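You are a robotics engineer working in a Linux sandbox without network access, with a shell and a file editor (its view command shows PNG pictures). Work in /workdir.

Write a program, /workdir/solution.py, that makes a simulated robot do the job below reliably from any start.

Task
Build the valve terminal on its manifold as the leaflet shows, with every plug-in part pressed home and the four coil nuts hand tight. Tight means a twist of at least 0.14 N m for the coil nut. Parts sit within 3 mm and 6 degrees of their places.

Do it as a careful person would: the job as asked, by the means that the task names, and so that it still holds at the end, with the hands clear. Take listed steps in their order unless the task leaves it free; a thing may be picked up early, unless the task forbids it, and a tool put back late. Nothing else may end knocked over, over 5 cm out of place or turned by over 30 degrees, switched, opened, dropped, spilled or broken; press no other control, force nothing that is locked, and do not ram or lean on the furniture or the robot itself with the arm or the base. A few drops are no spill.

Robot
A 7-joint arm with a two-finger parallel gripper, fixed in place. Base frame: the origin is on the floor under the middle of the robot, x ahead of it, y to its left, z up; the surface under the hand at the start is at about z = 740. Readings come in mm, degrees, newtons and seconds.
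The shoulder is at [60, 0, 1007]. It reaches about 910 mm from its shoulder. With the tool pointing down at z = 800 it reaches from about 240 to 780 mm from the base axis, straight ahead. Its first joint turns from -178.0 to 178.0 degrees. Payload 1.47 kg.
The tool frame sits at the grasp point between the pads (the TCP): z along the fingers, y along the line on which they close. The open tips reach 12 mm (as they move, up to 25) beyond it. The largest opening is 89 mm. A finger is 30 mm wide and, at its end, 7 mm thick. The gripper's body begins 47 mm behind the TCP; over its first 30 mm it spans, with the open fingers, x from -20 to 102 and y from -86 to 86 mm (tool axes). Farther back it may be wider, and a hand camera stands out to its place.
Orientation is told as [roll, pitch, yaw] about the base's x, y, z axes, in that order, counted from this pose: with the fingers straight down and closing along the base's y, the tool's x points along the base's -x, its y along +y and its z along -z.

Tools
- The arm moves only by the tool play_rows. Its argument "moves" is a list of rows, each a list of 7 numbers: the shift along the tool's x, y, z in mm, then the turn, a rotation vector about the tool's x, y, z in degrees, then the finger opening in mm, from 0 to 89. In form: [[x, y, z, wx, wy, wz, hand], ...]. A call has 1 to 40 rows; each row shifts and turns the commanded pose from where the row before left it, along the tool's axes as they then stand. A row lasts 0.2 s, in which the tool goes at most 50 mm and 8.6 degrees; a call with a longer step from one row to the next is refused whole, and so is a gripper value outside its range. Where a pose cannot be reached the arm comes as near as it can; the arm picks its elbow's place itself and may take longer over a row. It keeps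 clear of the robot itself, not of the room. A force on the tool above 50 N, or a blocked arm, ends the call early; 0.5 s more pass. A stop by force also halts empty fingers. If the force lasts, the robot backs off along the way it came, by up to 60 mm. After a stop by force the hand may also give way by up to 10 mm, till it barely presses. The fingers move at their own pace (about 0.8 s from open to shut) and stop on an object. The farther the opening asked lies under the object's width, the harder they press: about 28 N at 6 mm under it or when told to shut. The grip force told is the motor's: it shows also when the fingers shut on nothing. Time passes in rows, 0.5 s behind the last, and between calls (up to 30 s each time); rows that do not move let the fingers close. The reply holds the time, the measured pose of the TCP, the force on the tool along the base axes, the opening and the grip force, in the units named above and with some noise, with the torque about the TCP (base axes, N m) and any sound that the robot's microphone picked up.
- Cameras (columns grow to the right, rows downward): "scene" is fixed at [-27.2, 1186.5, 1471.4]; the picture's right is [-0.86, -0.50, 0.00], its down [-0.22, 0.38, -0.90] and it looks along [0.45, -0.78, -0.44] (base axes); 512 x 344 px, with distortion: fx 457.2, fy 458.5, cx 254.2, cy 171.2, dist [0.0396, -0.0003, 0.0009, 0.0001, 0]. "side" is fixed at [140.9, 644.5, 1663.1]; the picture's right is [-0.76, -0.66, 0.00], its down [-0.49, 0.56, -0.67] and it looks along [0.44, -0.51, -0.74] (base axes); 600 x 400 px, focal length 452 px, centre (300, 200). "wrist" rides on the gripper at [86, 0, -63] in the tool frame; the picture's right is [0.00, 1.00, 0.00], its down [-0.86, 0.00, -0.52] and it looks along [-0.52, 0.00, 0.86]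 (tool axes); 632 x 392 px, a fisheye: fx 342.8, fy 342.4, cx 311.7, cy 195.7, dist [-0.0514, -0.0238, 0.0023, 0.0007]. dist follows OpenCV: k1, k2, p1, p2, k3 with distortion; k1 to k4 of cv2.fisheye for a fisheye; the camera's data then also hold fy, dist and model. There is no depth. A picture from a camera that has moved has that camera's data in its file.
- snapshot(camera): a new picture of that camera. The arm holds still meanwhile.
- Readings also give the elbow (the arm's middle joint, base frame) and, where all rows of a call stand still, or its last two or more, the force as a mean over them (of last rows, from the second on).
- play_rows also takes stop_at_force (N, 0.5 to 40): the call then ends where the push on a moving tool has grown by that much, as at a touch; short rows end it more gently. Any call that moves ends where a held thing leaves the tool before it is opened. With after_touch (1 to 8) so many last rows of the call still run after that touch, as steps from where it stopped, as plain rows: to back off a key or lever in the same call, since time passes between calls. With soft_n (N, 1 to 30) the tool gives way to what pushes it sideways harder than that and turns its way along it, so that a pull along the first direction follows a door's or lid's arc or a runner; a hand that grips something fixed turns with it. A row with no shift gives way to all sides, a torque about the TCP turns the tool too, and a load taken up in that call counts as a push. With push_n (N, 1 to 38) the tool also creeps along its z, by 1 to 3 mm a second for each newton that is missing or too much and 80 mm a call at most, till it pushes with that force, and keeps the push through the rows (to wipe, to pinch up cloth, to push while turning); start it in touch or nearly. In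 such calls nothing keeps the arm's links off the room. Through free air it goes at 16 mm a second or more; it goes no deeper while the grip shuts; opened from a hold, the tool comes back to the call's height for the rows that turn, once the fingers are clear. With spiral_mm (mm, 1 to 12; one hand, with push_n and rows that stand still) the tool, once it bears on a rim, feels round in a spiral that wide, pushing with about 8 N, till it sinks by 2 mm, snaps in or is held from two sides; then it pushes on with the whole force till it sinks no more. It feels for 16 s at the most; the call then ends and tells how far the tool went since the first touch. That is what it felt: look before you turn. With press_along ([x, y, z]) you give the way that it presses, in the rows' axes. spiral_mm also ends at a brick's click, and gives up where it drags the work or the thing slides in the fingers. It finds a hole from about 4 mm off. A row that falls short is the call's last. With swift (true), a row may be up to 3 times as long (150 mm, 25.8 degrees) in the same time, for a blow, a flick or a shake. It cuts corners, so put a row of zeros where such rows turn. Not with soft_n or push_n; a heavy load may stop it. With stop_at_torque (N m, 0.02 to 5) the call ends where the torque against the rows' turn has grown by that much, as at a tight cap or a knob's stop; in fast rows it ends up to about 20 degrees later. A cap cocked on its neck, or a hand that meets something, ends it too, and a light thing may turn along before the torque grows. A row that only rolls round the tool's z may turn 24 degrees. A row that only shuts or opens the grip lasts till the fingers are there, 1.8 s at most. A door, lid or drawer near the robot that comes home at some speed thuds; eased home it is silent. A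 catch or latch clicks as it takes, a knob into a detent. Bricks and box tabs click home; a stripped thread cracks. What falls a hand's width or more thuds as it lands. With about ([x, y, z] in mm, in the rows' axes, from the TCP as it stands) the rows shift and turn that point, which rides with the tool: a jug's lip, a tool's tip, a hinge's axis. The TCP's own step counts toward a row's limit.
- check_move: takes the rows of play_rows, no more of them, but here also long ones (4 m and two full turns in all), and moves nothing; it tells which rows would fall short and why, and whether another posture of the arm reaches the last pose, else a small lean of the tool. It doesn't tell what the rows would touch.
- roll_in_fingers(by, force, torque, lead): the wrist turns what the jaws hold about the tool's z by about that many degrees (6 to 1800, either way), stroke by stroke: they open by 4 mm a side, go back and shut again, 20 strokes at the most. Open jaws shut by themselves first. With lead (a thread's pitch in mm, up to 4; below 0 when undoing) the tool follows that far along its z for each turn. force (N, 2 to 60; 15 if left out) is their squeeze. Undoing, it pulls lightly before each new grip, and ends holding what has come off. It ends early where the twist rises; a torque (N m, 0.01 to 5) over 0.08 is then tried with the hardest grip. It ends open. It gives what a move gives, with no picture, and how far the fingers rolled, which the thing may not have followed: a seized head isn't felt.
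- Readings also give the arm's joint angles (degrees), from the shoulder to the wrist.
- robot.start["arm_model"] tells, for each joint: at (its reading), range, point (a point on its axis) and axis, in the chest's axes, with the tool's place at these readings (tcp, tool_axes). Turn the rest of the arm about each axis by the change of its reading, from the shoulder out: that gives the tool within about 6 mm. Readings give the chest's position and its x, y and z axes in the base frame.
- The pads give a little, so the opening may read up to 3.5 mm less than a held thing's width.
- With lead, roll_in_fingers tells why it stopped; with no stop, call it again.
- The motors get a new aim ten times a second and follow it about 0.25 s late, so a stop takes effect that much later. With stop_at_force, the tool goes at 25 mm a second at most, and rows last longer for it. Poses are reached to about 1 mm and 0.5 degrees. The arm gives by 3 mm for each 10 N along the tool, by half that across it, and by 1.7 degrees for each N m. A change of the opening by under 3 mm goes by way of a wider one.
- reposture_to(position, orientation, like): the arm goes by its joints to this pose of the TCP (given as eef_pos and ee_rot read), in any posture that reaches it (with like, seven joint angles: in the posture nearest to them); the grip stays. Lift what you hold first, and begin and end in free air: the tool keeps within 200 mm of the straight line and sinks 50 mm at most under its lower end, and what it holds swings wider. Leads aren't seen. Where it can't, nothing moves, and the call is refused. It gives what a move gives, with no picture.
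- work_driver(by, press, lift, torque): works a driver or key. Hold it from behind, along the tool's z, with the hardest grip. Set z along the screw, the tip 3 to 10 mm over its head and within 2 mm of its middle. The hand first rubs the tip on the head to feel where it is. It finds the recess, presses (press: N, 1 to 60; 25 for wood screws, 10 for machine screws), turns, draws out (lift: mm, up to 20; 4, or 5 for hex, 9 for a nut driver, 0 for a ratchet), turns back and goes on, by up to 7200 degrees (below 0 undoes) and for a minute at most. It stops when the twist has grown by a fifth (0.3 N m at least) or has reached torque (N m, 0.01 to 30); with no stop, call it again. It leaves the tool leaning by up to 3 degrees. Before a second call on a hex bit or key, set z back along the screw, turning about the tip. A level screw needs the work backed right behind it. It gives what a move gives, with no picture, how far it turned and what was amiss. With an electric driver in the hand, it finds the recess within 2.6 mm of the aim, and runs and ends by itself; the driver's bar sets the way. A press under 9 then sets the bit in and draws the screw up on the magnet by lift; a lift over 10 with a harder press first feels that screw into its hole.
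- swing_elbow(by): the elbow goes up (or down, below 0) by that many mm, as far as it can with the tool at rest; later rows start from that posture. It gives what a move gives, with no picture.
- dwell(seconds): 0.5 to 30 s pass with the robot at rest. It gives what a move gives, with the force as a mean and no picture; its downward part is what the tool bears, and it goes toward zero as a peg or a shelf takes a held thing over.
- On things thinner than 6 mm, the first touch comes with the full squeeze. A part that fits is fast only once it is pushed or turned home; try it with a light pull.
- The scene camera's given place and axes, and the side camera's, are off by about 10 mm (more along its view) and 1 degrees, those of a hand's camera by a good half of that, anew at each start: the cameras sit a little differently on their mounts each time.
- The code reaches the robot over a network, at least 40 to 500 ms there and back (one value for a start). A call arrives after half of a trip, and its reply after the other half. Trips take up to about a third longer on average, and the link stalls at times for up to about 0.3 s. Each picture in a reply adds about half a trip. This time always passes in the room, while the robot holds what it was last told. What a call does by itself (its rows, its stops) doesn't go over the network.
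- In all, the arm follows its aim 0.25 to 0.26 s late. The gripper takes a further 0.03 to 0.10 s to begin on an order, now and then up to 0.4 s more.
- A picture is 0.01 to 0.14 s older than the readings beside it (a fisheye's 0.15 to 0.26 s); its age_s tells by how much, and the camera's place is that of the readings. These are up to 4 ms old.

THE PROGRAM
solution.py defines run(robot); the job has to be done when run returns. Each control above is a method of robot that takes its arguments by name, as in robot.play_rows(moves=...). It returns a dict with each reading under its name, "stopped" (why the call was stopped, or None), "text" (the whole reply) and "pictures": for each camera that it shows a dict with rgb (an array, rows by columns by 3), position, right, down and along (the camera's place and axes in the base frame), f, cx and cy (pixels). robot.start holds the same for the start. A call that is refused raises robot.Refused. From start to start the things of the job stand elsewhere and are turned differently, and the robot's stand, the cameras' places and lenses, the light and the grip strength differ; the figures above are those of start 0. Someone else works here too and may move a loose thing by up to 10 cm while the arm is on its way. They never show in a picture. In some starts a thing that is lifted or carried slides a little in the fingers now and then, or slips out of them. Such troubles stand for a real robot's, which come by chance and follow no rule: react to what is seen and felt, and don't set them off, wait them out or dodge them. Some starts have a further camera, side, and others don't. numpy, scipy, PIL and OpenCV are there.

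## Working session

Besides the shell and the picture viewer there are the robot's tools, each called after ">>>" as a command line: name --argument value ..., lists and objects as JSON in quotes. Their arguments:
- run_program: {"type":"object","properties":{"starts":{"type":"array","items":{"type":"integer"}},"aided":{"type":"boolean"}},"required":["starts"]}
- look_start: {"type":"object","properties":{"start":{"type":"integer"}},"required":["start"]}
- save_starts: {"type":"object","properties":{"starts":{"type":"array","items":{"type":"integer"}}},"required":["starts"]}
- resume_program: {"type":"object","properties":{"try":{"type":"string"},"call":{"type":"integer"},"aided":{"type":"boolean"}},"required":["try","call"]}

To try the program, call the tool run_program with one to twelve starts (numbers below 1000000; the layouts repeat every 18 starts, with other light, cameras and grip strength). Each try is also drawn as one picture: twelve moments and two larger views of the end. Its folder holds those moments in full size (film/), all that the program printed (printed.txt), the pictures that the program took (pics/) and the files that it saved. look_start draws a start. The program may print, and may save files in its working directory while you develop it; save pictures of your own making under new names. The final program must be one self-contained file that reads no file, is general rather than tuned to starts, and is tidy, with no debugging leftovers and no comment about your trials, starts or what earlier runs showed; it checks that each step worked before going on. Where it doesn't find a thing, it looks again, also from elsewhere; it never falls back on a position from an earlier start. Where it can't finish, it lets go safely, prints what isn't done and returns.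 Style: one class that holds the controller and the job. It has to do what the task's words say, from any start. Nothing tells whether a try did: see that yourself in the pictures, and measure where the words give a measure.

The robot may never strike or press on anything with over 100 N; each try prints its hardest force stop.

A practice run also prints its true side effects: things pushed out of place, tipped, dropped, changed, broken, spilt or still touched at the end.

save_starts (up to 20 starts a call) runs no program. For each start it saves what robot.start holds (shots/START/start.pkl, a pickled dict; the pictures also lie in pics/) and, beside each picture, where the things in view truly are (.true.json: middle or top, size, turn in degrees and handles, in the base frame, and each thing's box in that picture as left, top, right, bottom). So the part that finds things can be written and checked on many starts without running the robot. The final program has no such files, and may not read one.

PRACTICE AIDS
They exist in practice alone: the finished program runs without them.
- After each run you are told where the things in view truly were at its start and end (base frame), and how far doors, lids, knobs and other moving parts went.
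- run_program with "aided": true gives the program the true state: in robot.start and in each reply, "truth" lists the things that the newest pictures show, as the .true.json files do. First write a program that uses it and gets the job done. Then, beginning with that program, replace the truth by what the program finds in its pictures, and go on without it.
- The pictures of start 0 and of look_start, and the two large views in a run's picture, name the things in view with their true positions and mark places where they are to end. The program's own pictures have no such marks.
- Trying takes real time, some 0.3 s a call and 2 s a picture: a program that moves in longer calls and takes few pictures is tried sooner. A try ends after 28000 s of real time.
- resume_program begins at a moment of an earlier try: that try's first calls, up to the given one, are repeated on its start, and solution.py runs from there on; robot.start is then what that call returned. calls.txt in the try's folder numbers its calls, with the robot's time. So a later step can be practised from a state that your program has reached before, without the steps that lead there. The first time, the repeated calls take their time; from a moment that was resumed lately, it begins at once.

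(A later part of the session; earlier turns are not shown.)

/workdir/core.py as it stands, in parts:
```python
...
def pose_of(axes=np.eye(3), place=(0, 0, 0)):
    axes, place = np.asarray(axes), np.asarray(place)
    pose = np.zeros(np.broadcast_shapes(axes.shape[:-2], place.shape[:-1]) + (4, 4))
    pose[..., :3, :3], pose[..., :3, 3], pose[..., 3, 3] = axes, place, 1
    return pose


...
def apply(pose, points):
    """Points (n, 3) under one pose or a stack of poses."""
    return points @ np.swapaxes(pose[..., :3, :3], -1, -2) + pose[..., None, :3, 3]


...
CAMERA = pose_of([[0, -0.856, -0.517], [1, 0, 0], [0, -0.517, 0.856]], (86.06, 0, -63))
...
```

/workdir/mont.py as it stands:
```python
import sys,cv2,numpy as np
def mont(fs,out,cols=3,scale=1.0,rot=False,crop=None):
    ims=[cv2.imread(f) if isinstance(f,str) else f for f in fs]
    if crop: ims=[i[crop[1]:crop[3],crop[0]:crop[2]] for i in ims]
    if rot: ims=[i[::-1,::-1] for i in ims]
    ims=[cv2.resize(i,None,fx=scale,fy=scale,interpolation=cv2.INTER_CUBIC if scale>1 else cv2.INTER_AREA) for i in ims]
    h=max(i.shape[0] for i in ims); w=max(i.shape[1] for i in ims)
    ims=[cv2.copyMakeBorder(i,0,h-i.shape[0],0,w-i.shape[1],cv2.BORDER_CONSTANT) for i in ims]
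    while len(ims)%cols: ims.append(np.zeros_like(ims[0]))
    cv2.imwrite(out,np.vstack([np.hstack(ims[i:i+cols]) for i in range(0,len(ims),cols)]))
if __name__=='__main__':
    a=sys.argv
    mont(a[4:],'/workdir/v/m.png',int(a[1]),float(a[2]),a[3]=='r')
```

```bash
cd /workdir; ls; wc core.py od.py ex.py
```

```text
__pycache__
ba0.py
cal0.npy
cal0b.npy
cal2.pkl
cal_all.pkl
calall.py
cam.py
collect_proto.py
core.py
data
dev.py
ex.py
findman_proto.py
fitman.py
fitparts.py
geo.py
man_rough.pkl
mont.py
mosaic.py
od.py
pics
runs
shots
solution.py
start0
t1.py
t2.py
v
  374  2522 19019 core.py
   37   146  2232 od.py
   63   276  4472 ex.py
  474  2944 25723 total
```

```bash
cd /workdir; cat core.py
```

```text
"""Builds the valve terminal: bus module and plate, valves, coils, nuts, gauge and silencers.

Lengths are in mm, angles in degrees, poses are 4 x 4 matrices in the base frame.  All things are
found by matching solid models to pictures of the hand camera, which is calibrated on the manifold.
"""
import itertools
from types import SimpleNamespace

import cv2
import numpy as np
from numpy.linalg import inv, norm
from scipy.spatial.transform import Rotation

cv2.setNumThreads(1)

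# ---------------------------------------------------------------- poses

AHEAD, LEFT, UP = np.eye(3)
DOWN = np.diag([-1.0, 1.0, -1.0])  # axes of the tool when it points straight down


def turn(vector):
    return Rotation.from_rotvec(vector, degrees=True).as_matrix()


def turn_of(matrix):
    return Rotation.from_matrix(matrix[..., :3, :3]).as_rotvec(degrees=True)


def pose_of(axes=np.eye(3), place=(0, 0, 0)):
    axes, place = np.asarray(axes), np.asarray(place)
    pose = np.zeros(np.broadcast_shapes(axes.shape[:-2], place.shape[:-1]) + (4, 4))
    pose[..., :3, :3], pose[..., :3, 3], pose[..., 3, 3] = axes, place, 1
    return pose


def shifted(pose, shift):
    return pose_of(pose[..., :3, :3], pose[..., :3, 3] + shift)


def apply(pose, points):
    """Points (n, 3) under one pose or a stack of poses."""
    return points @ np.swapaxes(pose[..., :3, :3], -1, -2) + pose[..., None, :3, 3]


def unit(vector):
    return vector / (norm(vector, axis=-1, keepdims=True) + 1e-12)


def angle(a, b):
    return np.degrees(np.arccos(np.clip((unit(a) * unit(b)).sum(-1), -1, 1)))


def turn_between(a, b):
    """The shortest turn, as a vector, that takes direction a to direction b."""
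    return unit(np.cross(a, b)) * angle(a, b)


def grid(*axes):
    return np.stack(np.meshgrid(*axes, indexing="ij"), -1).reshape(-1, len(axes)).astype(float)


# ---------------------------------------------------------------- solid models

PAINTS = ("table", "tray", "grey", "white", "black", "brass", "blue", "green", "yellow", "red")


def block(x0, x1, y0, y1, z0, z1, paint="black"):
    return [(x0, y0), (x1, y0), (x1, y1), (x0, y1)], z0, z1, paint


def rod(x, y, radius, z0, z1, paint="black"):
    sides = 24 if radius > 10 else 14
    around = np.arange(sides) * 2 * np.pi / sides
    return (x, y) + radius * (1 + 3.3 / sides**2) * np.c_[np.cos(around), np.sin(around)], z0, z1, paint


def scatter(count):
    """Evenly spread points in the unit square."""
    return (0.5 + np.arange(round(count))[:, None] * [0.7548777, 0.5698403]) % 1


def make_shape(prisms, skin_step=4.0, edge_step=2.5, **more):
    """A union of convex prisms, with sample points on its painted skin and along its edges."""
    planes, firsts, skin, edges, corners = [], [], [], [], []
    for outline, z0, z1, paint in prisms:
        low = np.c_[outline, np.full(len(outline), z0)]
        sides, rise = np.roll(low, -1, 0) - low, (z1 - z0) * UP
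        lengths, outward = norm(sides, axis=1), unit(np.cross(sides, UP))
        walls = np.c_[outward, (outward * low).sum(1)]
        firsts.append(len(planes))
        planes += [*walls, (0, 0, 1, z1), (0, 0, -1, -z0)]
        corners += [*low, *(low + rise)]
        for along, high in scatter(lengths.sum() * (z1 - z0) / skin_step**2):
            at = np.interp(along * lengths.sum(), np.r_[0, lengths.cumsum()], np.arange(len(low) + 1))
            i = int(at)
            skin.append((*(low[i] + sides[i] * (at - i) + rise * high), *outward[i], PAINTS.index(paint)))
        size = np.ptp(low, axis=0)[:2]
        for spot in low.min(0)[:2] + scatter(size.prod() / skin_step**2) * size:
            if (walls[:, :2] @ spot < walls[:, 3]).all():
                skin += [(*spot, z, 0, 0, side, PAINTS.index(paint)) for z, side in ((z0, -1), (z1, 1))]
        for i, corner in enumerate(low):
            lines = [(corner + rise, sides[i], outward[i], UP, 0)]
            if z1 - z0 > 0.5:
                lines += [(corner, sides[i], outward[i], -UP, 0), (corner, rise, outward[i - 1], outward[i], len(low) > 4)]
            for start, run, a, b, smooth in lines:
                count = max(1, round(norm(run) / edge_step))
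                edges += [(*(start + run * (k + 0.5) / count), *unit(run), *a, *b, smooth) for k in range(count)]
    shape = SimpleNamespace(planes=np.array(planes), firsts=np.array(firsts), corners=np.array(corners),
                            spot_area=skin_step**2, **more)
    skin, edges = np.array(skin), np.array(edges)
    skin = skin[~inside(shape, skin[:, :3] + 0.05 * skin[:, 3:6])]
    shape.skin, shape.normals, shape.paints = skin[:, :3], skin[:, 3:6], skin[:, 6].astype(int)
    at, a, b = edges[:, :3], 0.05 * edges[:, 6:9], 0.05 * edges[:, 9:12]
    past_a, past_b, beyond = inside(shape, at + a - b), inside(shape, at + b - a), inside(shape, at + a + b)
    shape.edges = edges[(~past_a & ~past_b) | ((past_a ^ past_b) & beyond)]
    shape.middle = (shape.corners.min(0) + shape.corners.max(0)) / 2
    shape.radius = norm(shape.corners - shape.middle, axis=1).max()
    return shape


def inside(shape, points):
    outside = points @ shape.planes[:, :3].T > shape.planes[:, 3]
    return ~np.logical_or.reduceat(outside, shape.firsts, axis=-1).all(-1)


def first_hit(shape, origins, rays):
    """How many ray lengths ahead each ray first lies within the shape (inf: never)."""
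    planes = shape.planes.astype(np.float32)
    slope = np.float32(rays) @ planes[:, :3].T + np.float32(1e-12)
    reach = (planes[:, 3] - np.float32(origins) @ planes[:, :3].T) / slope
    enter = np.maximum.reduceat(np.where(slope < 0, reach, 0), shape.firsts, axis=-1).clip(0)
    leave = np.minimum.reduceat(np.where(slope > 0, reach, np.inf), shape.firsts, axis=-1)
    return np.where(enter < leave, enter, np.inf).min(-1)


def hidden_by(things, points, eye):
    hidden = np.zeros(len(points), bool)
    for thing in things:
        centre = apply(thing.pose, thing.shape.middle)[0] - eye
        near = norm(np.cross(unit(points - eye), centre), axis=1) < thing.shape.radius
        if near.any():
            back = inv(thing.pose)
            own, own_eye = apply(back, points[near]), apply(back, eye)
            hidden[near] |= first_hit(thing.shape, own_eye, own - own_eye) < 0.99
    return hidden


def part_shape(prisms, grips, rests, skin_step=4.0, round_part=False):
    """grips: (closing axis, point, width) in the part's frame; rests: the directions that may point up."""
    return make_shape(prisms, skin_step, grips=grips, rests=[unit(np.array(up, float)) for up in rests], round=round_part)


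BOX_RESTS = (UP, LEFT, -LEFT, AHEAD, -AHEAD, -UP)


def valve_shape(colour):
    fittings = [rod(x, 0, r, z0, z1, paint) for x in (-24, -10) for r, z0, z1, paint in ((4.6, 34, 38.5, "grey"), (5, 38.5, 42, "blue"))]
    return part_shape([block(-32, 32, -11, 11, 0, 22, colour), block(-32, 0, -11, 11, 22, 34, colour),
                       rod(15, 0, 4.4, 22, 55, "grey"), *fittings],
                      [(LEFT, (-2, 0, 15), 22), (AHEAD, (0, 0, 12), 64)], (UP, LEFT, -LEFT, AHEAD, -AHEAD))


# Each part's frame has its origin at the foot and, once built in, the manifold's axes.
PARTS = {
    "bus module": part_shape(
        [block(-32, 32, -17, 17, 0, 42, "grey"), block(-29, 29, -15, 15, 42, 42.2, "white"), rod(16, 0, 6, 42.2, 52, "grey"),
         rod(16, 0, 4.5, 52, 52.2), *[rod(-7, y, 2.5, 42.2, 42.4, led) for y, led in ((8, "green"), (0, "yellow"), (-8, "red"))]],
        [(LEFT, (0, 0, 25), 34), (AHEAD, (0, 0, 22), 64)], BOX_RESTS[:5]),
    "blanking plate": part_shape(
        [block(-32, 32, -11, 11, 0, 20), ([(-26.5, 0), (-11, -7.5), (-11, 7.5)], 20, 20.2, "white")],
        [(LEFT, (0, 0, 12), 22), (AHEAD, (0, 0, 11), 64)], BOX_RESTS, 3.2),
    **{colour + " valve": valve_shape(colour) for colour in ("blue", "green", "yellow", "red")},
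    "coil": part_shape(
        [block(-14, 14, -12, 12, 0, 26), block(14, 23, -9, 9, 4, 22, "grey"), rod(0, 0, 5.3, -0.2, 26.2),
         block(-10, 10, -12.2, 12.2, 8.5, 17.5, "grey")],
        [(LEFT, (0, 0, 14), 24), (AHEAD, (4.5, 0, 13), 37)], BOX_RESTS, 3.0),
    "nut": part_shape([rod(0, 0, 11, 0, 12, "brass"), rod(0, 0, 4, -0.2, 12.2)],
                      [(LEFT, (0, 0, 6), 22)], (UP, AHEAD), 2.2, True),
    "gauge": part_shape([rod(0, 0, 5, 0, 11, "brass"), rod(0, 0, 8, 11, 25, "brass"), rod(0, 0, 19.8, 25, 43),
                         rod(0, 0, 18, 43, 43.4, "white")],
                        [(LEFT, (0, 0, 34), 40)], (UP, AHEAD, (0.86, 0, 0.51), -UP), 3.5, True),
    "silencer": part_shape([rod(0, 0, 4, 0, 11.5), rod(0, 0, 7.7, 11.5, 18), rod(0, 0, 7.9, 18, 47.5, "white")],
                           [(LEFT, (0, 0, 32), 16)], (UP, AHEAD, -UP), 2.5, True),
}

# The manifold's frame: origin on the bench under station 3, x away from the labels, y toward BUS.
DECK = 34
STATIONS = {1: 92, 2: 46, 3: 0, 4: -46, 5: -92}
PINS = [(21, 141)] + [(16, y) for y in STATIONS.values()]
LABELS = [(141, 17), (-135, 15.9), (-173, 15.9)] + [(y, 9.8) for y in STATIONS.values()]
MANIFOLD = make_shape(
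    [block(-36, 36, -196, 161, 6, DECK, "grey"), block(-55.6, 44.6, -198.4, 170.5, 0, 6, "grey"),
     *[rod(side * x, y, 3.4 - side / 2, DECK, DECK + 7, "brass") for x, y in PINS for side in (-1, 1)],
     *[block(-52.8, -39.1, y - half, y + half, 6, 6.2) for y, half in LABELS]], 10, 4)
SUPPLY = make_shape([block(-8, 8, -214, -196, 10, 29, "grey")], 10)
CARTONS = make_shape([block(328, 440, -620, 620, 0, 48, "table")], 100, 100)
LEAFLET = make_shape([block(0, 297, -210, 210, -2, 0, "white")], 16, 10, rests=[unit(np.array([0.878, 0, 0.479]))], round=False)


def tray_shape(half, *extra):
    rims = [block(x - 1.5, x + 1.5, -half, half, 4, 12, "tray") for x in (-114, 114)]
    rims += [block(-115.5, 115.5, y - 1.5, y + 1.5, 4, 12, "tray") for y in (1.5 - half, half - 1.5)]
    return make_shape([block(-115.5, 115.5, -half, half, 0, 4, "tray"), *rims, *extra], 10, 8, rests=[UP], round=False)


TRAYS = (tray_shape(109), tray_shape(121, block(58.5, 95.5, -88, 97, 4, 20, "tray")))

# ---------------------------------------------------------------- the hand

CAMERA = pose_of([[0, -0.856, -0.517], [1, 0, 0], [0, -0.517, 0.856]], (86.06, 0, -63))
FINGER_STEPS = ((0, 19, 7.5), (19, 38, 14), (38, 48, 22), (48, 72, 35))  # from, to (behind the tip), thickness


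def tip_depth(opening):
    """How far the finger tips reach beyond the TCP."""
    return np.sqrt(55**2 - (opening / 2 - 8.9) ** 2) - 30.04


def finger_blocks(opening):
    tip, half = tip_depth(opening), opening / 2
    return [block(-15, 15, *sorted((side * half, side * (half + thick))), tip - far, tip - near)
            for side in (-1, 1) for near, far, thick in FINGER_STEPS]


# ---------------------------------------------------------------- pictures


def project(view, points):
    local = (points - view.pose[:3, 3]) @ view.pose[:3, :3]
    off_axis = np.hypot(local[..., 0], local[..., 1]) + 1e-9
    theta = np.arctan2(off_axis, local[..., 2]).clip(0, 1.3)
    bent = theta * np.polyval(view.lens, theta**2)
    return local[..., :2] * (bent / off_axis)[..., None] * view.focal + view.centre


def slopes(view, points):
    """Pixels moved for each mm along the base axes: (..., 2, 3)."""
    return np.stack([project(view, points + step) - project(view, points - step) for step in np.eye(3) / 2], -1)


def pixels(image, spots):
    """Flat indices of the nearest pixels; what lies outside lands on the picture's border."""
    height, width = image.shape[-2:]
    return (spots[..., 1] + 0.5).clip(0, height - 1).astype(int) * width + (spots[..., 0] + 0.5).clip(0, width - 1).astype(int)


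def make_view(picture, tool, opening, mount):
    """A picture taken with the hand at pose `tool`; mount is the camera's true pose in its nominal one."""
    axes = Rotation.from_matrix(np.array([picture["right"], picture["down"], picture["along"]], float).T).as_matrix()
    view = SimpleNamespace(rgb=np.asarray(picture["rgb"], np.uint8), told=pose_of(axes, apply(tool, CAMERA[:3, 3])[0]),
                           focal=np.array([picture["f"], picture["fy"]]), centre=np.array([picture["cx"], picture["cy"]]),
                           lens=np.r_[picture["dist"][3::-1], 1], tool=tool, opening=opening, paints=None)
    view.pose = view.told @ mount
    view.free = free_pixels(view)
    return view


def free_pixels(view):
    """The pixels that show the scene rather than the fingers or the lens's rim."""
    height, width = view.rgb.shape[:2]
    free = np.zeros((height, width), np.uint8)
    cv2.circle(free, tuple(view.centre.astype(int).tolist()), 318, 1, -1)
    free[:3] = free[-3:] = free[:, :3] = free[:, -3:] = 0
    for outline, z0, z1, _ in finger_blocks(view.opening):
        (x0, y0), _, (x1, y1), _ = outline
        points = grid(np.linspace(x0 - 1.5, x1 + 1.5, 3), (y0 - 1.5, y1 + 1.5), (z0 - 1.5, z1 + 1.5))
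        spots = project(view, apply(view.tool, points))
        cv2.fillConvexPoly(free, cv2.convexHull(spots.round().astype(np.int32)), 0)
    return free.astype(bool)


def in_sight(view, points):
    return view.free.ravel()[pixels(view.free, project(view, points))]


def colour_features(rgb):
    """Brightness and two hues, all logarithmic."""
    logs = np.log(rgb + np.float32(8))
    return np.stack([logs.mean(-1), logs[..., 0] - logs[..., 1], logs[..., 2] - logs[..., 1]], -1)


# ---------------------------------------------------------------- fitting models to edges


def visible_edges(shape, pose, view, others):
    """Points on the edges that the view shows, in the base frame, and the edges' directions."""
    eye = apply(inv(pose), view.pose[:3, 3])[0]
    at, run, a, b, smooth = np.split(shape.edges, [3, 6, 9, 12], 1)
    sees_a, sees_b = ((eye - at) * a).sum(1) > 0, ((eye - at) * b).sum(1) > 0
    keep = np.where(smooth[:, 0] > 0, sees_a ^ sees_b, sees_a | sees_b) & in_sight(view, apply(pose, at))
    lifted = (at + 0.08 * (a * sees_a[:, None] + b * sees_b[:, None]))[keep]
    keep[keep] = first_hit(shape, lifted, eye - lifted) > 1
    keep[keep] = ~hidden_by(others, apply(pose, at[keep]), view.pose[:3, 3])
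    return apply(pose, at[keep]), run[keep] @ pose[:3, :3].T


def nearest_steps(view, spots, across, reach):
    """Offset and strength of the likeliest colour step on a line through each spot."""
    offsets = np.arange(-reach - 1.5, reach + 1.6, 0.5)
    lines = spots[:, None] + offsets[:, None] * across[:, None]
    profile = sum(cv2.remap(view.rgb, np.float32(lines + side * across[:, None, ::-1] * (1, -1)), None, cv2.INTER_LINEAR).astype(np.float32)
                  for side in (-1, 0, 1))
    profile = np.log(profile / 3 + 25)
    profile = (profile[:, 2:] + profile[:, 1:-1] + profile[:, :-2]) / 3
    step, offsets = norm(profile[:, 2:] - profile[:, :-2], axis=2) / np.sqrt(3), offsets[3:-3]
    before, here, after = step[:, :-2], step[:, 1:-1], step[:, 2:]
    peaks = here * ((here >= before) & (here >= after))
    best = np.arange(len(spots)), np.argmax(np.sqrt(peaks) * np.exp(-0.5 * (offsets / reach) ** 2), 1)
    fine = ((before - after) / np.minimum(before - 2 * here + after, -1e-6))[best].clip(-1, 1)
    return offsets[best[1]] + fine / 4, peaks[best]


def fit_edges(shape, pose, views, slack, reaches=(4, 3, 2, 2), others=(), axes=np.eye(3), mount=None):
    """Moves a pose till the shape's edges lie on the pictures' edges.

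    slack: how far the shape may shift along and turn about the given axes.  With a mount, the
    camera's mount is fitted as well.  Gives the pose, the share of edges that were met, and the mount.
    """
    stiffness = np.r_[slack, [1e-4] * 6 if mount is None else [15, 15, 15, 2, 2, 2]] ** -2.0
    total, met = np.zeros(12), 0.0
    for reach in reaches:
        centre, rows = apply(pose, shape.middle)[0], []
        for view in views:
            at, run = visible_edges(shape, pose, view, others)
            if len(at):
                slope = slopes(view, at)
                across = unit(np.einsum("nij,nj->ni", slope, run)[:, ::-1] * (1, -1))
                offset, strength = nearest_steps(view, project(view, at), across, reach)
                pull, eye_axes = np.einsum("ni,nij->nj", across, slope), view.pose[:3, :3]
                rows.append(np.c_[pull @ axes, np.radians(np.cross(at - centre, pull)) @ axes, -pull @ eye_axes,
                                  -np.radians(np.cross(at - view.pose[:3, 3], pull)) @ eye_axes,
                                  offset, ((strength - 0.015) / 0.1).clip(0, 1)])
        if not rows:
            break
        rows, change = np.vstack(rows), np.zeros(12)
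        effect, offset, trust = rows[:, :12], rows[:, 12], rows[:, 13]
        for scale in (1, 0.5, 0.3, 0.25, 0.25):
            weighted = effect.T * trust / (1 + ((offset - effect @ change) / (scale * reach)) ** 2)
            change = np.linalg.solve(weighted @ effect + np.diag(stiffness), weighted @ offset - stiffness * total)
        total += change
        met = np.mean((abs(offset - effect @ change) < 1) & (trust > 0.15))
        twist = turn(axes @ change[3:6])
        pose = pose_of(twist, centre + axes @ change[:3] - twist @ centre) @ pose
        if mount is not None:
            mount = mount @ pose_of(turn(change[9:]), change[6:9])
            for view in views:
                view.pose = view.told @ mount
    return pose, met, mount


def find_manifold(view, bench):
    """Rough pose of the manifold and how sure it is, by its grey body, dark labels and brass pins."""
    light, redness, blueness = np.moveaxis(colour_features(view.rgb), -1, 0)
    dark = (cv2.GaussianBlur(light, (0, 0), 8) - light).clip(-0.3, 0.3)
    brassy = cv2.morphologyEx(redness - blueness, cv2.MORPH_TOPHAT, np.ones((15, 15))).clip(0, 0.5)
    x, y = np.meshgrid(np.arange(-70, 60, 2), np.arange(-210, 180, 2), indexing="ij")
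    body = (abs(x) < 36) & (y > -196) & (y < 161) | (x < 0) & (x > -62) & (y > -198) & (y < 170)
    labels = sum((abs(x + 46) < 7) & (abs(y - at) < half) for at, half in LABELS)[:16]
    pins = sum(np.exp(-((abs(x) - px) ** 2 + (y - py) ** 2) / 32) for px, py in PINS)
    cues = (redness.clip(-0.05, 0.2), DECK, -1.0 * body), (dark, 6, labels), (brassy, DECK + 4, pins)
    area = grid(np.arange(-250, 250, 2), np.arange(-550, 550, 2), [0]).reshape(250, 550, 3)
    grain = np.random.default_rng(0).normal(0, 0.01, area.shape[:2])
    best = -1, None
    for yaw in range(-24, 25, 2):
        floor, match = area @ turn(yaw * UP).T + (580, 0, bench), 0
        for image, height, template in cues:
            flat = cv2.remap(image, np.float32(project(view, floor + height * UP)), None, cv2.INTER_LINEAR,
                             borderValue=float(np.median(image)))
            match = match + cv2.matchTemplate(np.float32(flat + grain), np.float32(template), cv2.TM_CCOEFF_NORMED)[:251 - len(x)]
        i, j = np.unravel_index(match.argmax(), match.shape)
        if match[i, j] > best[0]:
            best = match[i, j], pose_of(turn(yaw * UP), floor[i + 35, j + 105])
    return best
```

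```bash
cd /workdir; cat od.py; cat ex.py; cat t1.py; cat collect_proto.py
```

```text
"""offline data helpers"""
import pickle,glob,time,os
from core import *
import core
from mont import mont
np.set_printoptions(suppress=True,precision=2,linewidth=220)
def rec(f): return pickle.load(open(f,'rb'))
def toolpose(o): return pose_of(Rotation.from_euler('xyz',o['ee_rot'],degrees=True).as_matrix()@DOWN,o['eef_pos'])
def offs(fs): return np.median([np.array(r['pic']['position'])-(toolpose(r['o'])@CAMERA)[:3,3] for r in map(rec,fs)],0)
def ld(f,mount):
    r=rec(f); v=make_view(r['pic'],toolpose(r['o']),r['o']['width'],mount); v.truth=r['snap'].get('truth'); v.name=f; return v
SURV=['s%d%d'%(a,b) for a in(0,1) for b in range(7)]; CAL=['c%d'%k for k in range(6)]
def layout(i,names=SURV):
    man,mount=pickle.load(open('cal2.pkl','rb'))[i]
    return man,[ld(f'data/{i}/{n}.pkl',mount) for n in names]
def truthlist(tr):
    out=[];k=0
    for t in tr:
        n={'solenoid coil':'coil','coil nut':'nut'}.get(t['name'],t['name'])
        if n=='air valve': n=('blue','green','yellow','red')[k%4]+' valve'; k+=1
        if n not in PARTS: continue
        s=PARTS[n]; R=turn((t['yaw']+90)*UP); c=np.array(t['centre'],float)
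        out.append(SimpleNamespace(kind=n,shape=s,pose=pose_of(R,np.r_[(c-R@s.middle)[:2],t['foot_top_z'][0]]),tilt=t['tilt'],centre=c,yaw=t['yaw']+90))
    return out
def fulltruth(vs): return truthlist(max((v.truth for v in vs),key=len))
def overlay(v,things,sc=1,im=None,col=(0,0,255)):
    im=cv2.resize(v.rgb[...,::-1],None,fx=sc,fy=sc,interpolation=cv2.INTER_CUBIC) if im is None else im
    for t in things:
        at,_=visible_edges(t.shape,t.pose,v,())
        for q in project(v,at): cv2.circle(im,tuple(((q+.5)*sc).astype(int).tolist()),1 if sc>1 else 0,col,-1)
    return im
def crop(v,t,size=200,margin=1.4):
    c=apply(t.pose,t.shape.middle)[0]; px=t.shape.radius*margin*343/norm(c-v.pose[:3,3]); sc=size/2/px; q=project(v,c)
    M=np.array([[sc,0,size/2-sc*q[0]],[0,sc,size/2-sc*q[1]]]); im=cv2.warpAffine(v.rgb[...,::-1],M,(size,size),flags=cv2.INTER_CUBIC)
    at,_=visible_edges(t.shape,t.pose,v,())
    for u in project(v,at): cv2.circle(im,tuple((M@[*u,1]).round().astype(int).tolist()),0,(0,0,255) if 'red' not in getattr(t,'kind','') else (0,255,255),-1)
    return im
import numpy as np, cv2, pickle, time
from scipy.spatial.transform import Rotation as Rot
np.set_printoptions(suppress=True,precision=2,linewidth=200)
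DOWN=np.diag([-1.,1,-1]); UP=np.array([0,0,1.])
def rot(v): return Rot.from_rotvec(v,degrees=True).as_matrix()
def rotvec(R): return Rot.from_matrix(R).as_rotvec(degrees=True)
def down(yaw): return rot([0,0,yaw])@DOWN
def L(*a): print(*a,file=open('log.txt','a'))
STD=('pictures','truth','text','elbow','chest position','chest axes','joint angles','time_s','wrist','scene','side',"joints allow a turn about the tool's z of",'stopped','eef_pos','ee_rot','force','mean force','ft_torque','width','finger_force','arm_model')
def short(o): return ' '.join(str(x).replace(', ',' ') for x in [o['eef_pos'],o['ee_rot'],'F',np.round(o.get('mean force',o['force']),1).tolist(),'T',o['ft_torque'],'w',o['width'],o['finger_force'],o['stopped'] or '',{k:v for k,v in o.items() if k not in STD} or ''])
def tru(o,name,near):
    c=[t for t in o.get('truth',[]) if name in t['name']]
    t=min(c,key=lambda t:np.linalg.norm(np.array(t['centre'][:2])-near[:2])) if c else None
    return t and (t['name'],t['centre'],t['yaw'],t['tilt'],t['foot_top_z'])
def polar(p,R,near):
    az=np.degrees(np.arctan2(p[1],p[0]-60)); Q=rot([0,0,-az])@R@DOWN; ax=np.cross(UP,Q[:,2]); s=np.linalg.norm(ax)
    t=ax*np.degrees(np.arctan2(s,Q[2,2]))/(s+1e-12); Z=rot(-t)@Q; y=np.degrees(np.arctan2(Z[1,0],Z[0,0]))
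    return np.array([az,np.hypot(p[0]-60,p[1]),p[2],t[0],t[1],near+(y-near+180)%360-180])
def unpolar(c): return rot([0,0,c[0]])@[c[1],0,c[2]]+[60,0,0],rot([0,0,c[0]])@rot([c[3],c[4],0])@down(c[5])
class X:
    def __init__(s,robot):
        s.r=robot; s.wind=180-robot.start['joint angles'][6]; s.take(robot.start,True); s.h=89 if robot.start['finger_force']<5 else 0
    def take(s,o,reset=False):
        s.o=o; s.p=np.array(o['eef_pos'],float); s.R=Rot.from_euler('xyz',o['ee_rot'],degrees=True).as_matrix()@DOWN
        if reset or o['stopped'] or np.linalg.norm(s.p-s.ap)>3: s.ap,s.aR=s.p,s.R
        s.wind=polar(s.p,s.R,180-o['joint angles'][6])[5]; return o
    def follow(s,poses,still=0,**k):
        rows=[]; p,R=s.ap,s.aR; aims=[]
        for q,Q in poses:
            rv=rotvec(R.T@Q); n=max(1,int(np.ceil(max(np.linalg.norm(q-p)/48,np.linalg.norm(rv)/8.4))))
            for i in range(n):
                rows.append([float(x) for x in (*((R@rot(rv*i/n)).T@(q-p)/n),*(rv/n),s.h)]); aims.append((p+(q-p)*(i+1)/n,R@rot(rv*(i+1)/n)))
            p,R=q,Q
        rows+=[[0,0,0,0,0,0,s.h]]*still; aims+=[(p,R)]*still
        for i in range(0,len(rows),40):
            s.ap,s.aR=aims[i:i+40][-1]; o=s.take(s.r.play_rows(moves=rows[i:i+40],**k))
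            if o['stopped']: L('STOP',short(o)); break
        return o
    def travel(s,p,R,z=910):
        p=np.array(p,float); a=polar(s.ap,s.aR,s.wind); b=polar(p,R,180); a[2]=max(a[2],z); b[2]=max(b[2],z); d=b-a
        n=int(np.ceil(max(np.linalg.norm([d[0]*a[1]/57,d[1],d[2]])/45,(abs(d[0]+d[5])+np.hypot(d[3],d[4]))/8,1)))
        o=s.follow([unpolar(a+d*i/n) for i in range(n+1)]+[(p,R)],1)
        if np.linalg.norm(s.p-p)>4: raise RuntimeError('short '+short(o))
    def fine(s,p,R,tol=0.3,n=5):
        p=np.array(p,float)
        for i in range(n):
            e=p-s.p; rv=rotvec(R@s.R.T)
            if np.linalg.norm(e[:2])<tol and abs(e[2])<1 and np.linalg.norm(rv)<0.45: break
            s.follow([(s.ap+e,rot(rv)@s.aR)],1)
        L(' fine',i,s.p-p,rotvec(s.R@R.T))
    def play(s,rows,tag='',**k):
        o=s.take(s.r.play_rows(moves=[[float(x) for x in r]+[s.h] for r in rows],**k),True); L(tag,k or '',short(o)); return o
    def grip(s,h,tag='grip'): s.h=h; return s.play([[0]*6]*2,tag)
    def snap(s,name):
        o=s.r.snapshot(camera='wrist'); pic=o['pictures']['wrist']; sk=('pictures','scene','side','wrist')
        pickle.dump(dict(pic=pic,o={k:v for k,v in s.o.items() if k not in sk},snap={k:v for k,v in o.items() if k not in sk}),open(name+'.pkl','wb')); cv2.imwrite(name+'.png',pic['rgb'][...,::-1]); return o
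    def pick(s,c,yaw,tipz,w):
        R=down(yaw); s.h=w+20; s.travel([c[0],c[1],tipz+25+40],R); s.fine([c[0],c[1],tipz+25],R); s.grip(0)
    def steps(s,dz,n,lim,tag):
        for i in range(n):
            o=s.take(s.r.play_rows(moves=[[0,0,dz,0,0,0,s.h]]+[[0,0,0,0,0,0,s.h]]*2),True)
            L(tag,o['eef_pos'],np.round(o['mean force'],1),o['ft_torque'],o.get('heard',''))
            if o['mean force'][2]*np.sign(dz)>lim: break
from od import *
out={}
for i in range(18):
    fs=[f'data/{i}/{n}.pkl' for n in CAL]
    d=rec(f'shots/{i}/start.pkl'); sc,man0=find_manifold(make_view(d['pictures']['wrist'],toolpose(d),89,np.eye(4)),740); r=[]
    for mode in (1,0):
        vs=[ld(f,np.eye(4)) for f in fs+[f'data/{i}/s{k}.pkl' for k in('02','04','12','14')]]
        if mode:
            for v in vs: v.pose=v.told=v.tool@CAMERA
        man,met,mount=fit_edges(MANIFOLD,man0,vs,(50,50,.01,.01,.01,5),(25,20,16,12,9,6,4),mount=np.eye(4))
        man,met,mount=fit_edges(MANIFOLD,man,vs,(50,50,5,.01,.01,5),(3,3,2,2,2),mount=mount); r+=[man[:3,3],round(met,3)]
    print(i,*r,mount[:3,3]); out[i]=man,mount
pickle.dump(out,open('cal2.pkl','wb'))
import sys,os; sys.path.insert(0,'/workdir')
from dev import *
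def run(robot):
    d=D(robot); lay=int(os.getcwd().split('start')[-1])%18
    mx,my,_=pickle.load(open('/workdir/man_rough.pkl','rb'))[lay]
    az=lambda p: np.degrees(np.arctan2(p[1],p[0]-60))
    def look(name,tg,dist,rel,lean=0,side=0):
        p,R=view_pose(tg,dist,az(tg)+rel,lean,side); p,R=view_pose(tg,dist,az(p)+rel,lean,side)
        goyaw(d,p,R); d.take(robot.play_rows(moves=[[0,0,0,0,0,0,89]]*2)); d.snap(name)
    if d.o['joint angles'][6]>0: rels=(25,90,170,190,270,335); s=1
    else: rels=(335,270,190,170,90,25); s=-1
    goyaw(d,np.array([mx-100,my,1000]),rpy2R([0,0,az([mx-100,my])+rels[0]]))
    for k,(rel,y,lean,side) in enumerate(zip(rels,(60,60,60,-80,-80,-80),(0,0,0,10,0,0),(0,0,0,-20,0,0))):
        look('c%d'%k,(mx,my+y,770),190,rel,lean,side)
    look('l0',(mx+290,my-80,830),260,rels[-1],-20)
    look('l1',(mx+280,my-140,800),170,rels[-1],-20)
    look('l2',(mx+280,my-50,800),170,rels[-1],-20)
    d.go(d.p+[-150,0,80],d.R)
    for sweep,rel in enumerate((270,90) if s>0 else (90,270)):
        ys=np.arange(-480,481,160.)
        for k,y in enumerate(ys if rel==270 else ys[::-1]):
            tg=np.array([mx+30,my+y,740]); rad=tg-[60,0,740]; r=np.linalg.norm(rad); u=rad/r
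            eye=np.array([60,0,1060])+u*min(r,520)+np.cross([0,0,1],u)*(50 if rel==270 else -50)
            a=tg-eye; a/=np.linalg.norm(a); right=u*(1 if rel==270 else -1); right=right-a*(right@a); right/=np.linalg.norm(right)
            Rc=np.array([right,np.cross(a,right),a]).T; Rm=np.array([[0,-.856,-.517],[1,0,0],[0,-.517,.856]]); R=Rot.from_matrix(Rc@Rm.T).as_matrix()
            goyaw(d,eye-R@CAMP,R); d.take(robot.play_rows(moves=[[0,0,0,0,0,0,89]]*2)); d.snap('s%d%d'%(sweep,k))
```

```bash
cd /workdir; export OMP_NUM_THREADS=1; python3 - <<'E'
import re
s=open('core.py').read()
s=s.replace('''    axes = Rotation.from_matrix(np.array([picture["right"], picture["down"], picture["along"]], float).T).as_matrix()
    view = SimpleNamespace(rgb=np.asarray(picture["rgb"], np.uint8), told=pose_of(axes, apply(tool, CAMERA[:3, 3])[0]),
''','''    view = SimpleNamespace(rgb=np.asarray(picture["rgb"], np.uint8), told=tool @ CAMERA,
''')
open('core.py','w').write(s)
E
sed -i 's/for mode in (1,0)/for mode in (1,)/' t1.py; python3 t1.py; python3 mont.py 3 1 n data/2/s0[0-6].png data/2/s1[24].png
```

```text
0 [584.03  34.01 739.83] 0.871 [-3.99  4.05  7.12]
1 [534.02 133.81 740.5 ] 0.885 [-1.51  2.73  4.76]
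2 [534.01  34.1  740.13] 0.855 [-7.68  0.7  -8.57]
3 [533.97 -15.99 740.28] 0.853 [-1.28 -8.26  0.53]
4 [ 533.96 -216.28  740.37] 0.888 [-0.08  1.1  -4.72]
5 [534.05  83.83 740.52] 0.879 [ 0.6  -0.54 -4.82]
6 [534.    34.07 740.28] 0.898 [-2.92  3.69 -1.62]
7 [533.93  83.79 740.71] 0.888 [ 3.68  5.   -2.34]
8 [533.97  83.86 740.2 ] 0.891 [-2.13 -2.96 -2.44]
9 [534.06  83.8  740.7 ] 0.898 [-1.3  -4.63 -7.28]
10 [534.06 183.84 740.27] 0.893 [1.57 2.47 7.66]
11 [ 533.96 -115.97  740.52] 0.892 [  5.39   2.19 -14.09]
12 [533.94 -16.17 740.45] 0.892 [-1.28 -0.43 -0.01]
13 [533.96  83.92 739.87] 0.831 [ 6.47 -5.22  7.32]
14 [584.07  83.74 740.2 ] 0.9 [-5.55  1.94  4.03]
15 [533.99  83.86 740.52] 0.84 [ 3.35 -0.78 -9.18]
16 [533.96  84.03 740.16] 0.872 [-2.02  1.88 -2.86]
17 [534.07  83.77 740.28] 0.862 [-2.09 -1.2  -6.03]
```

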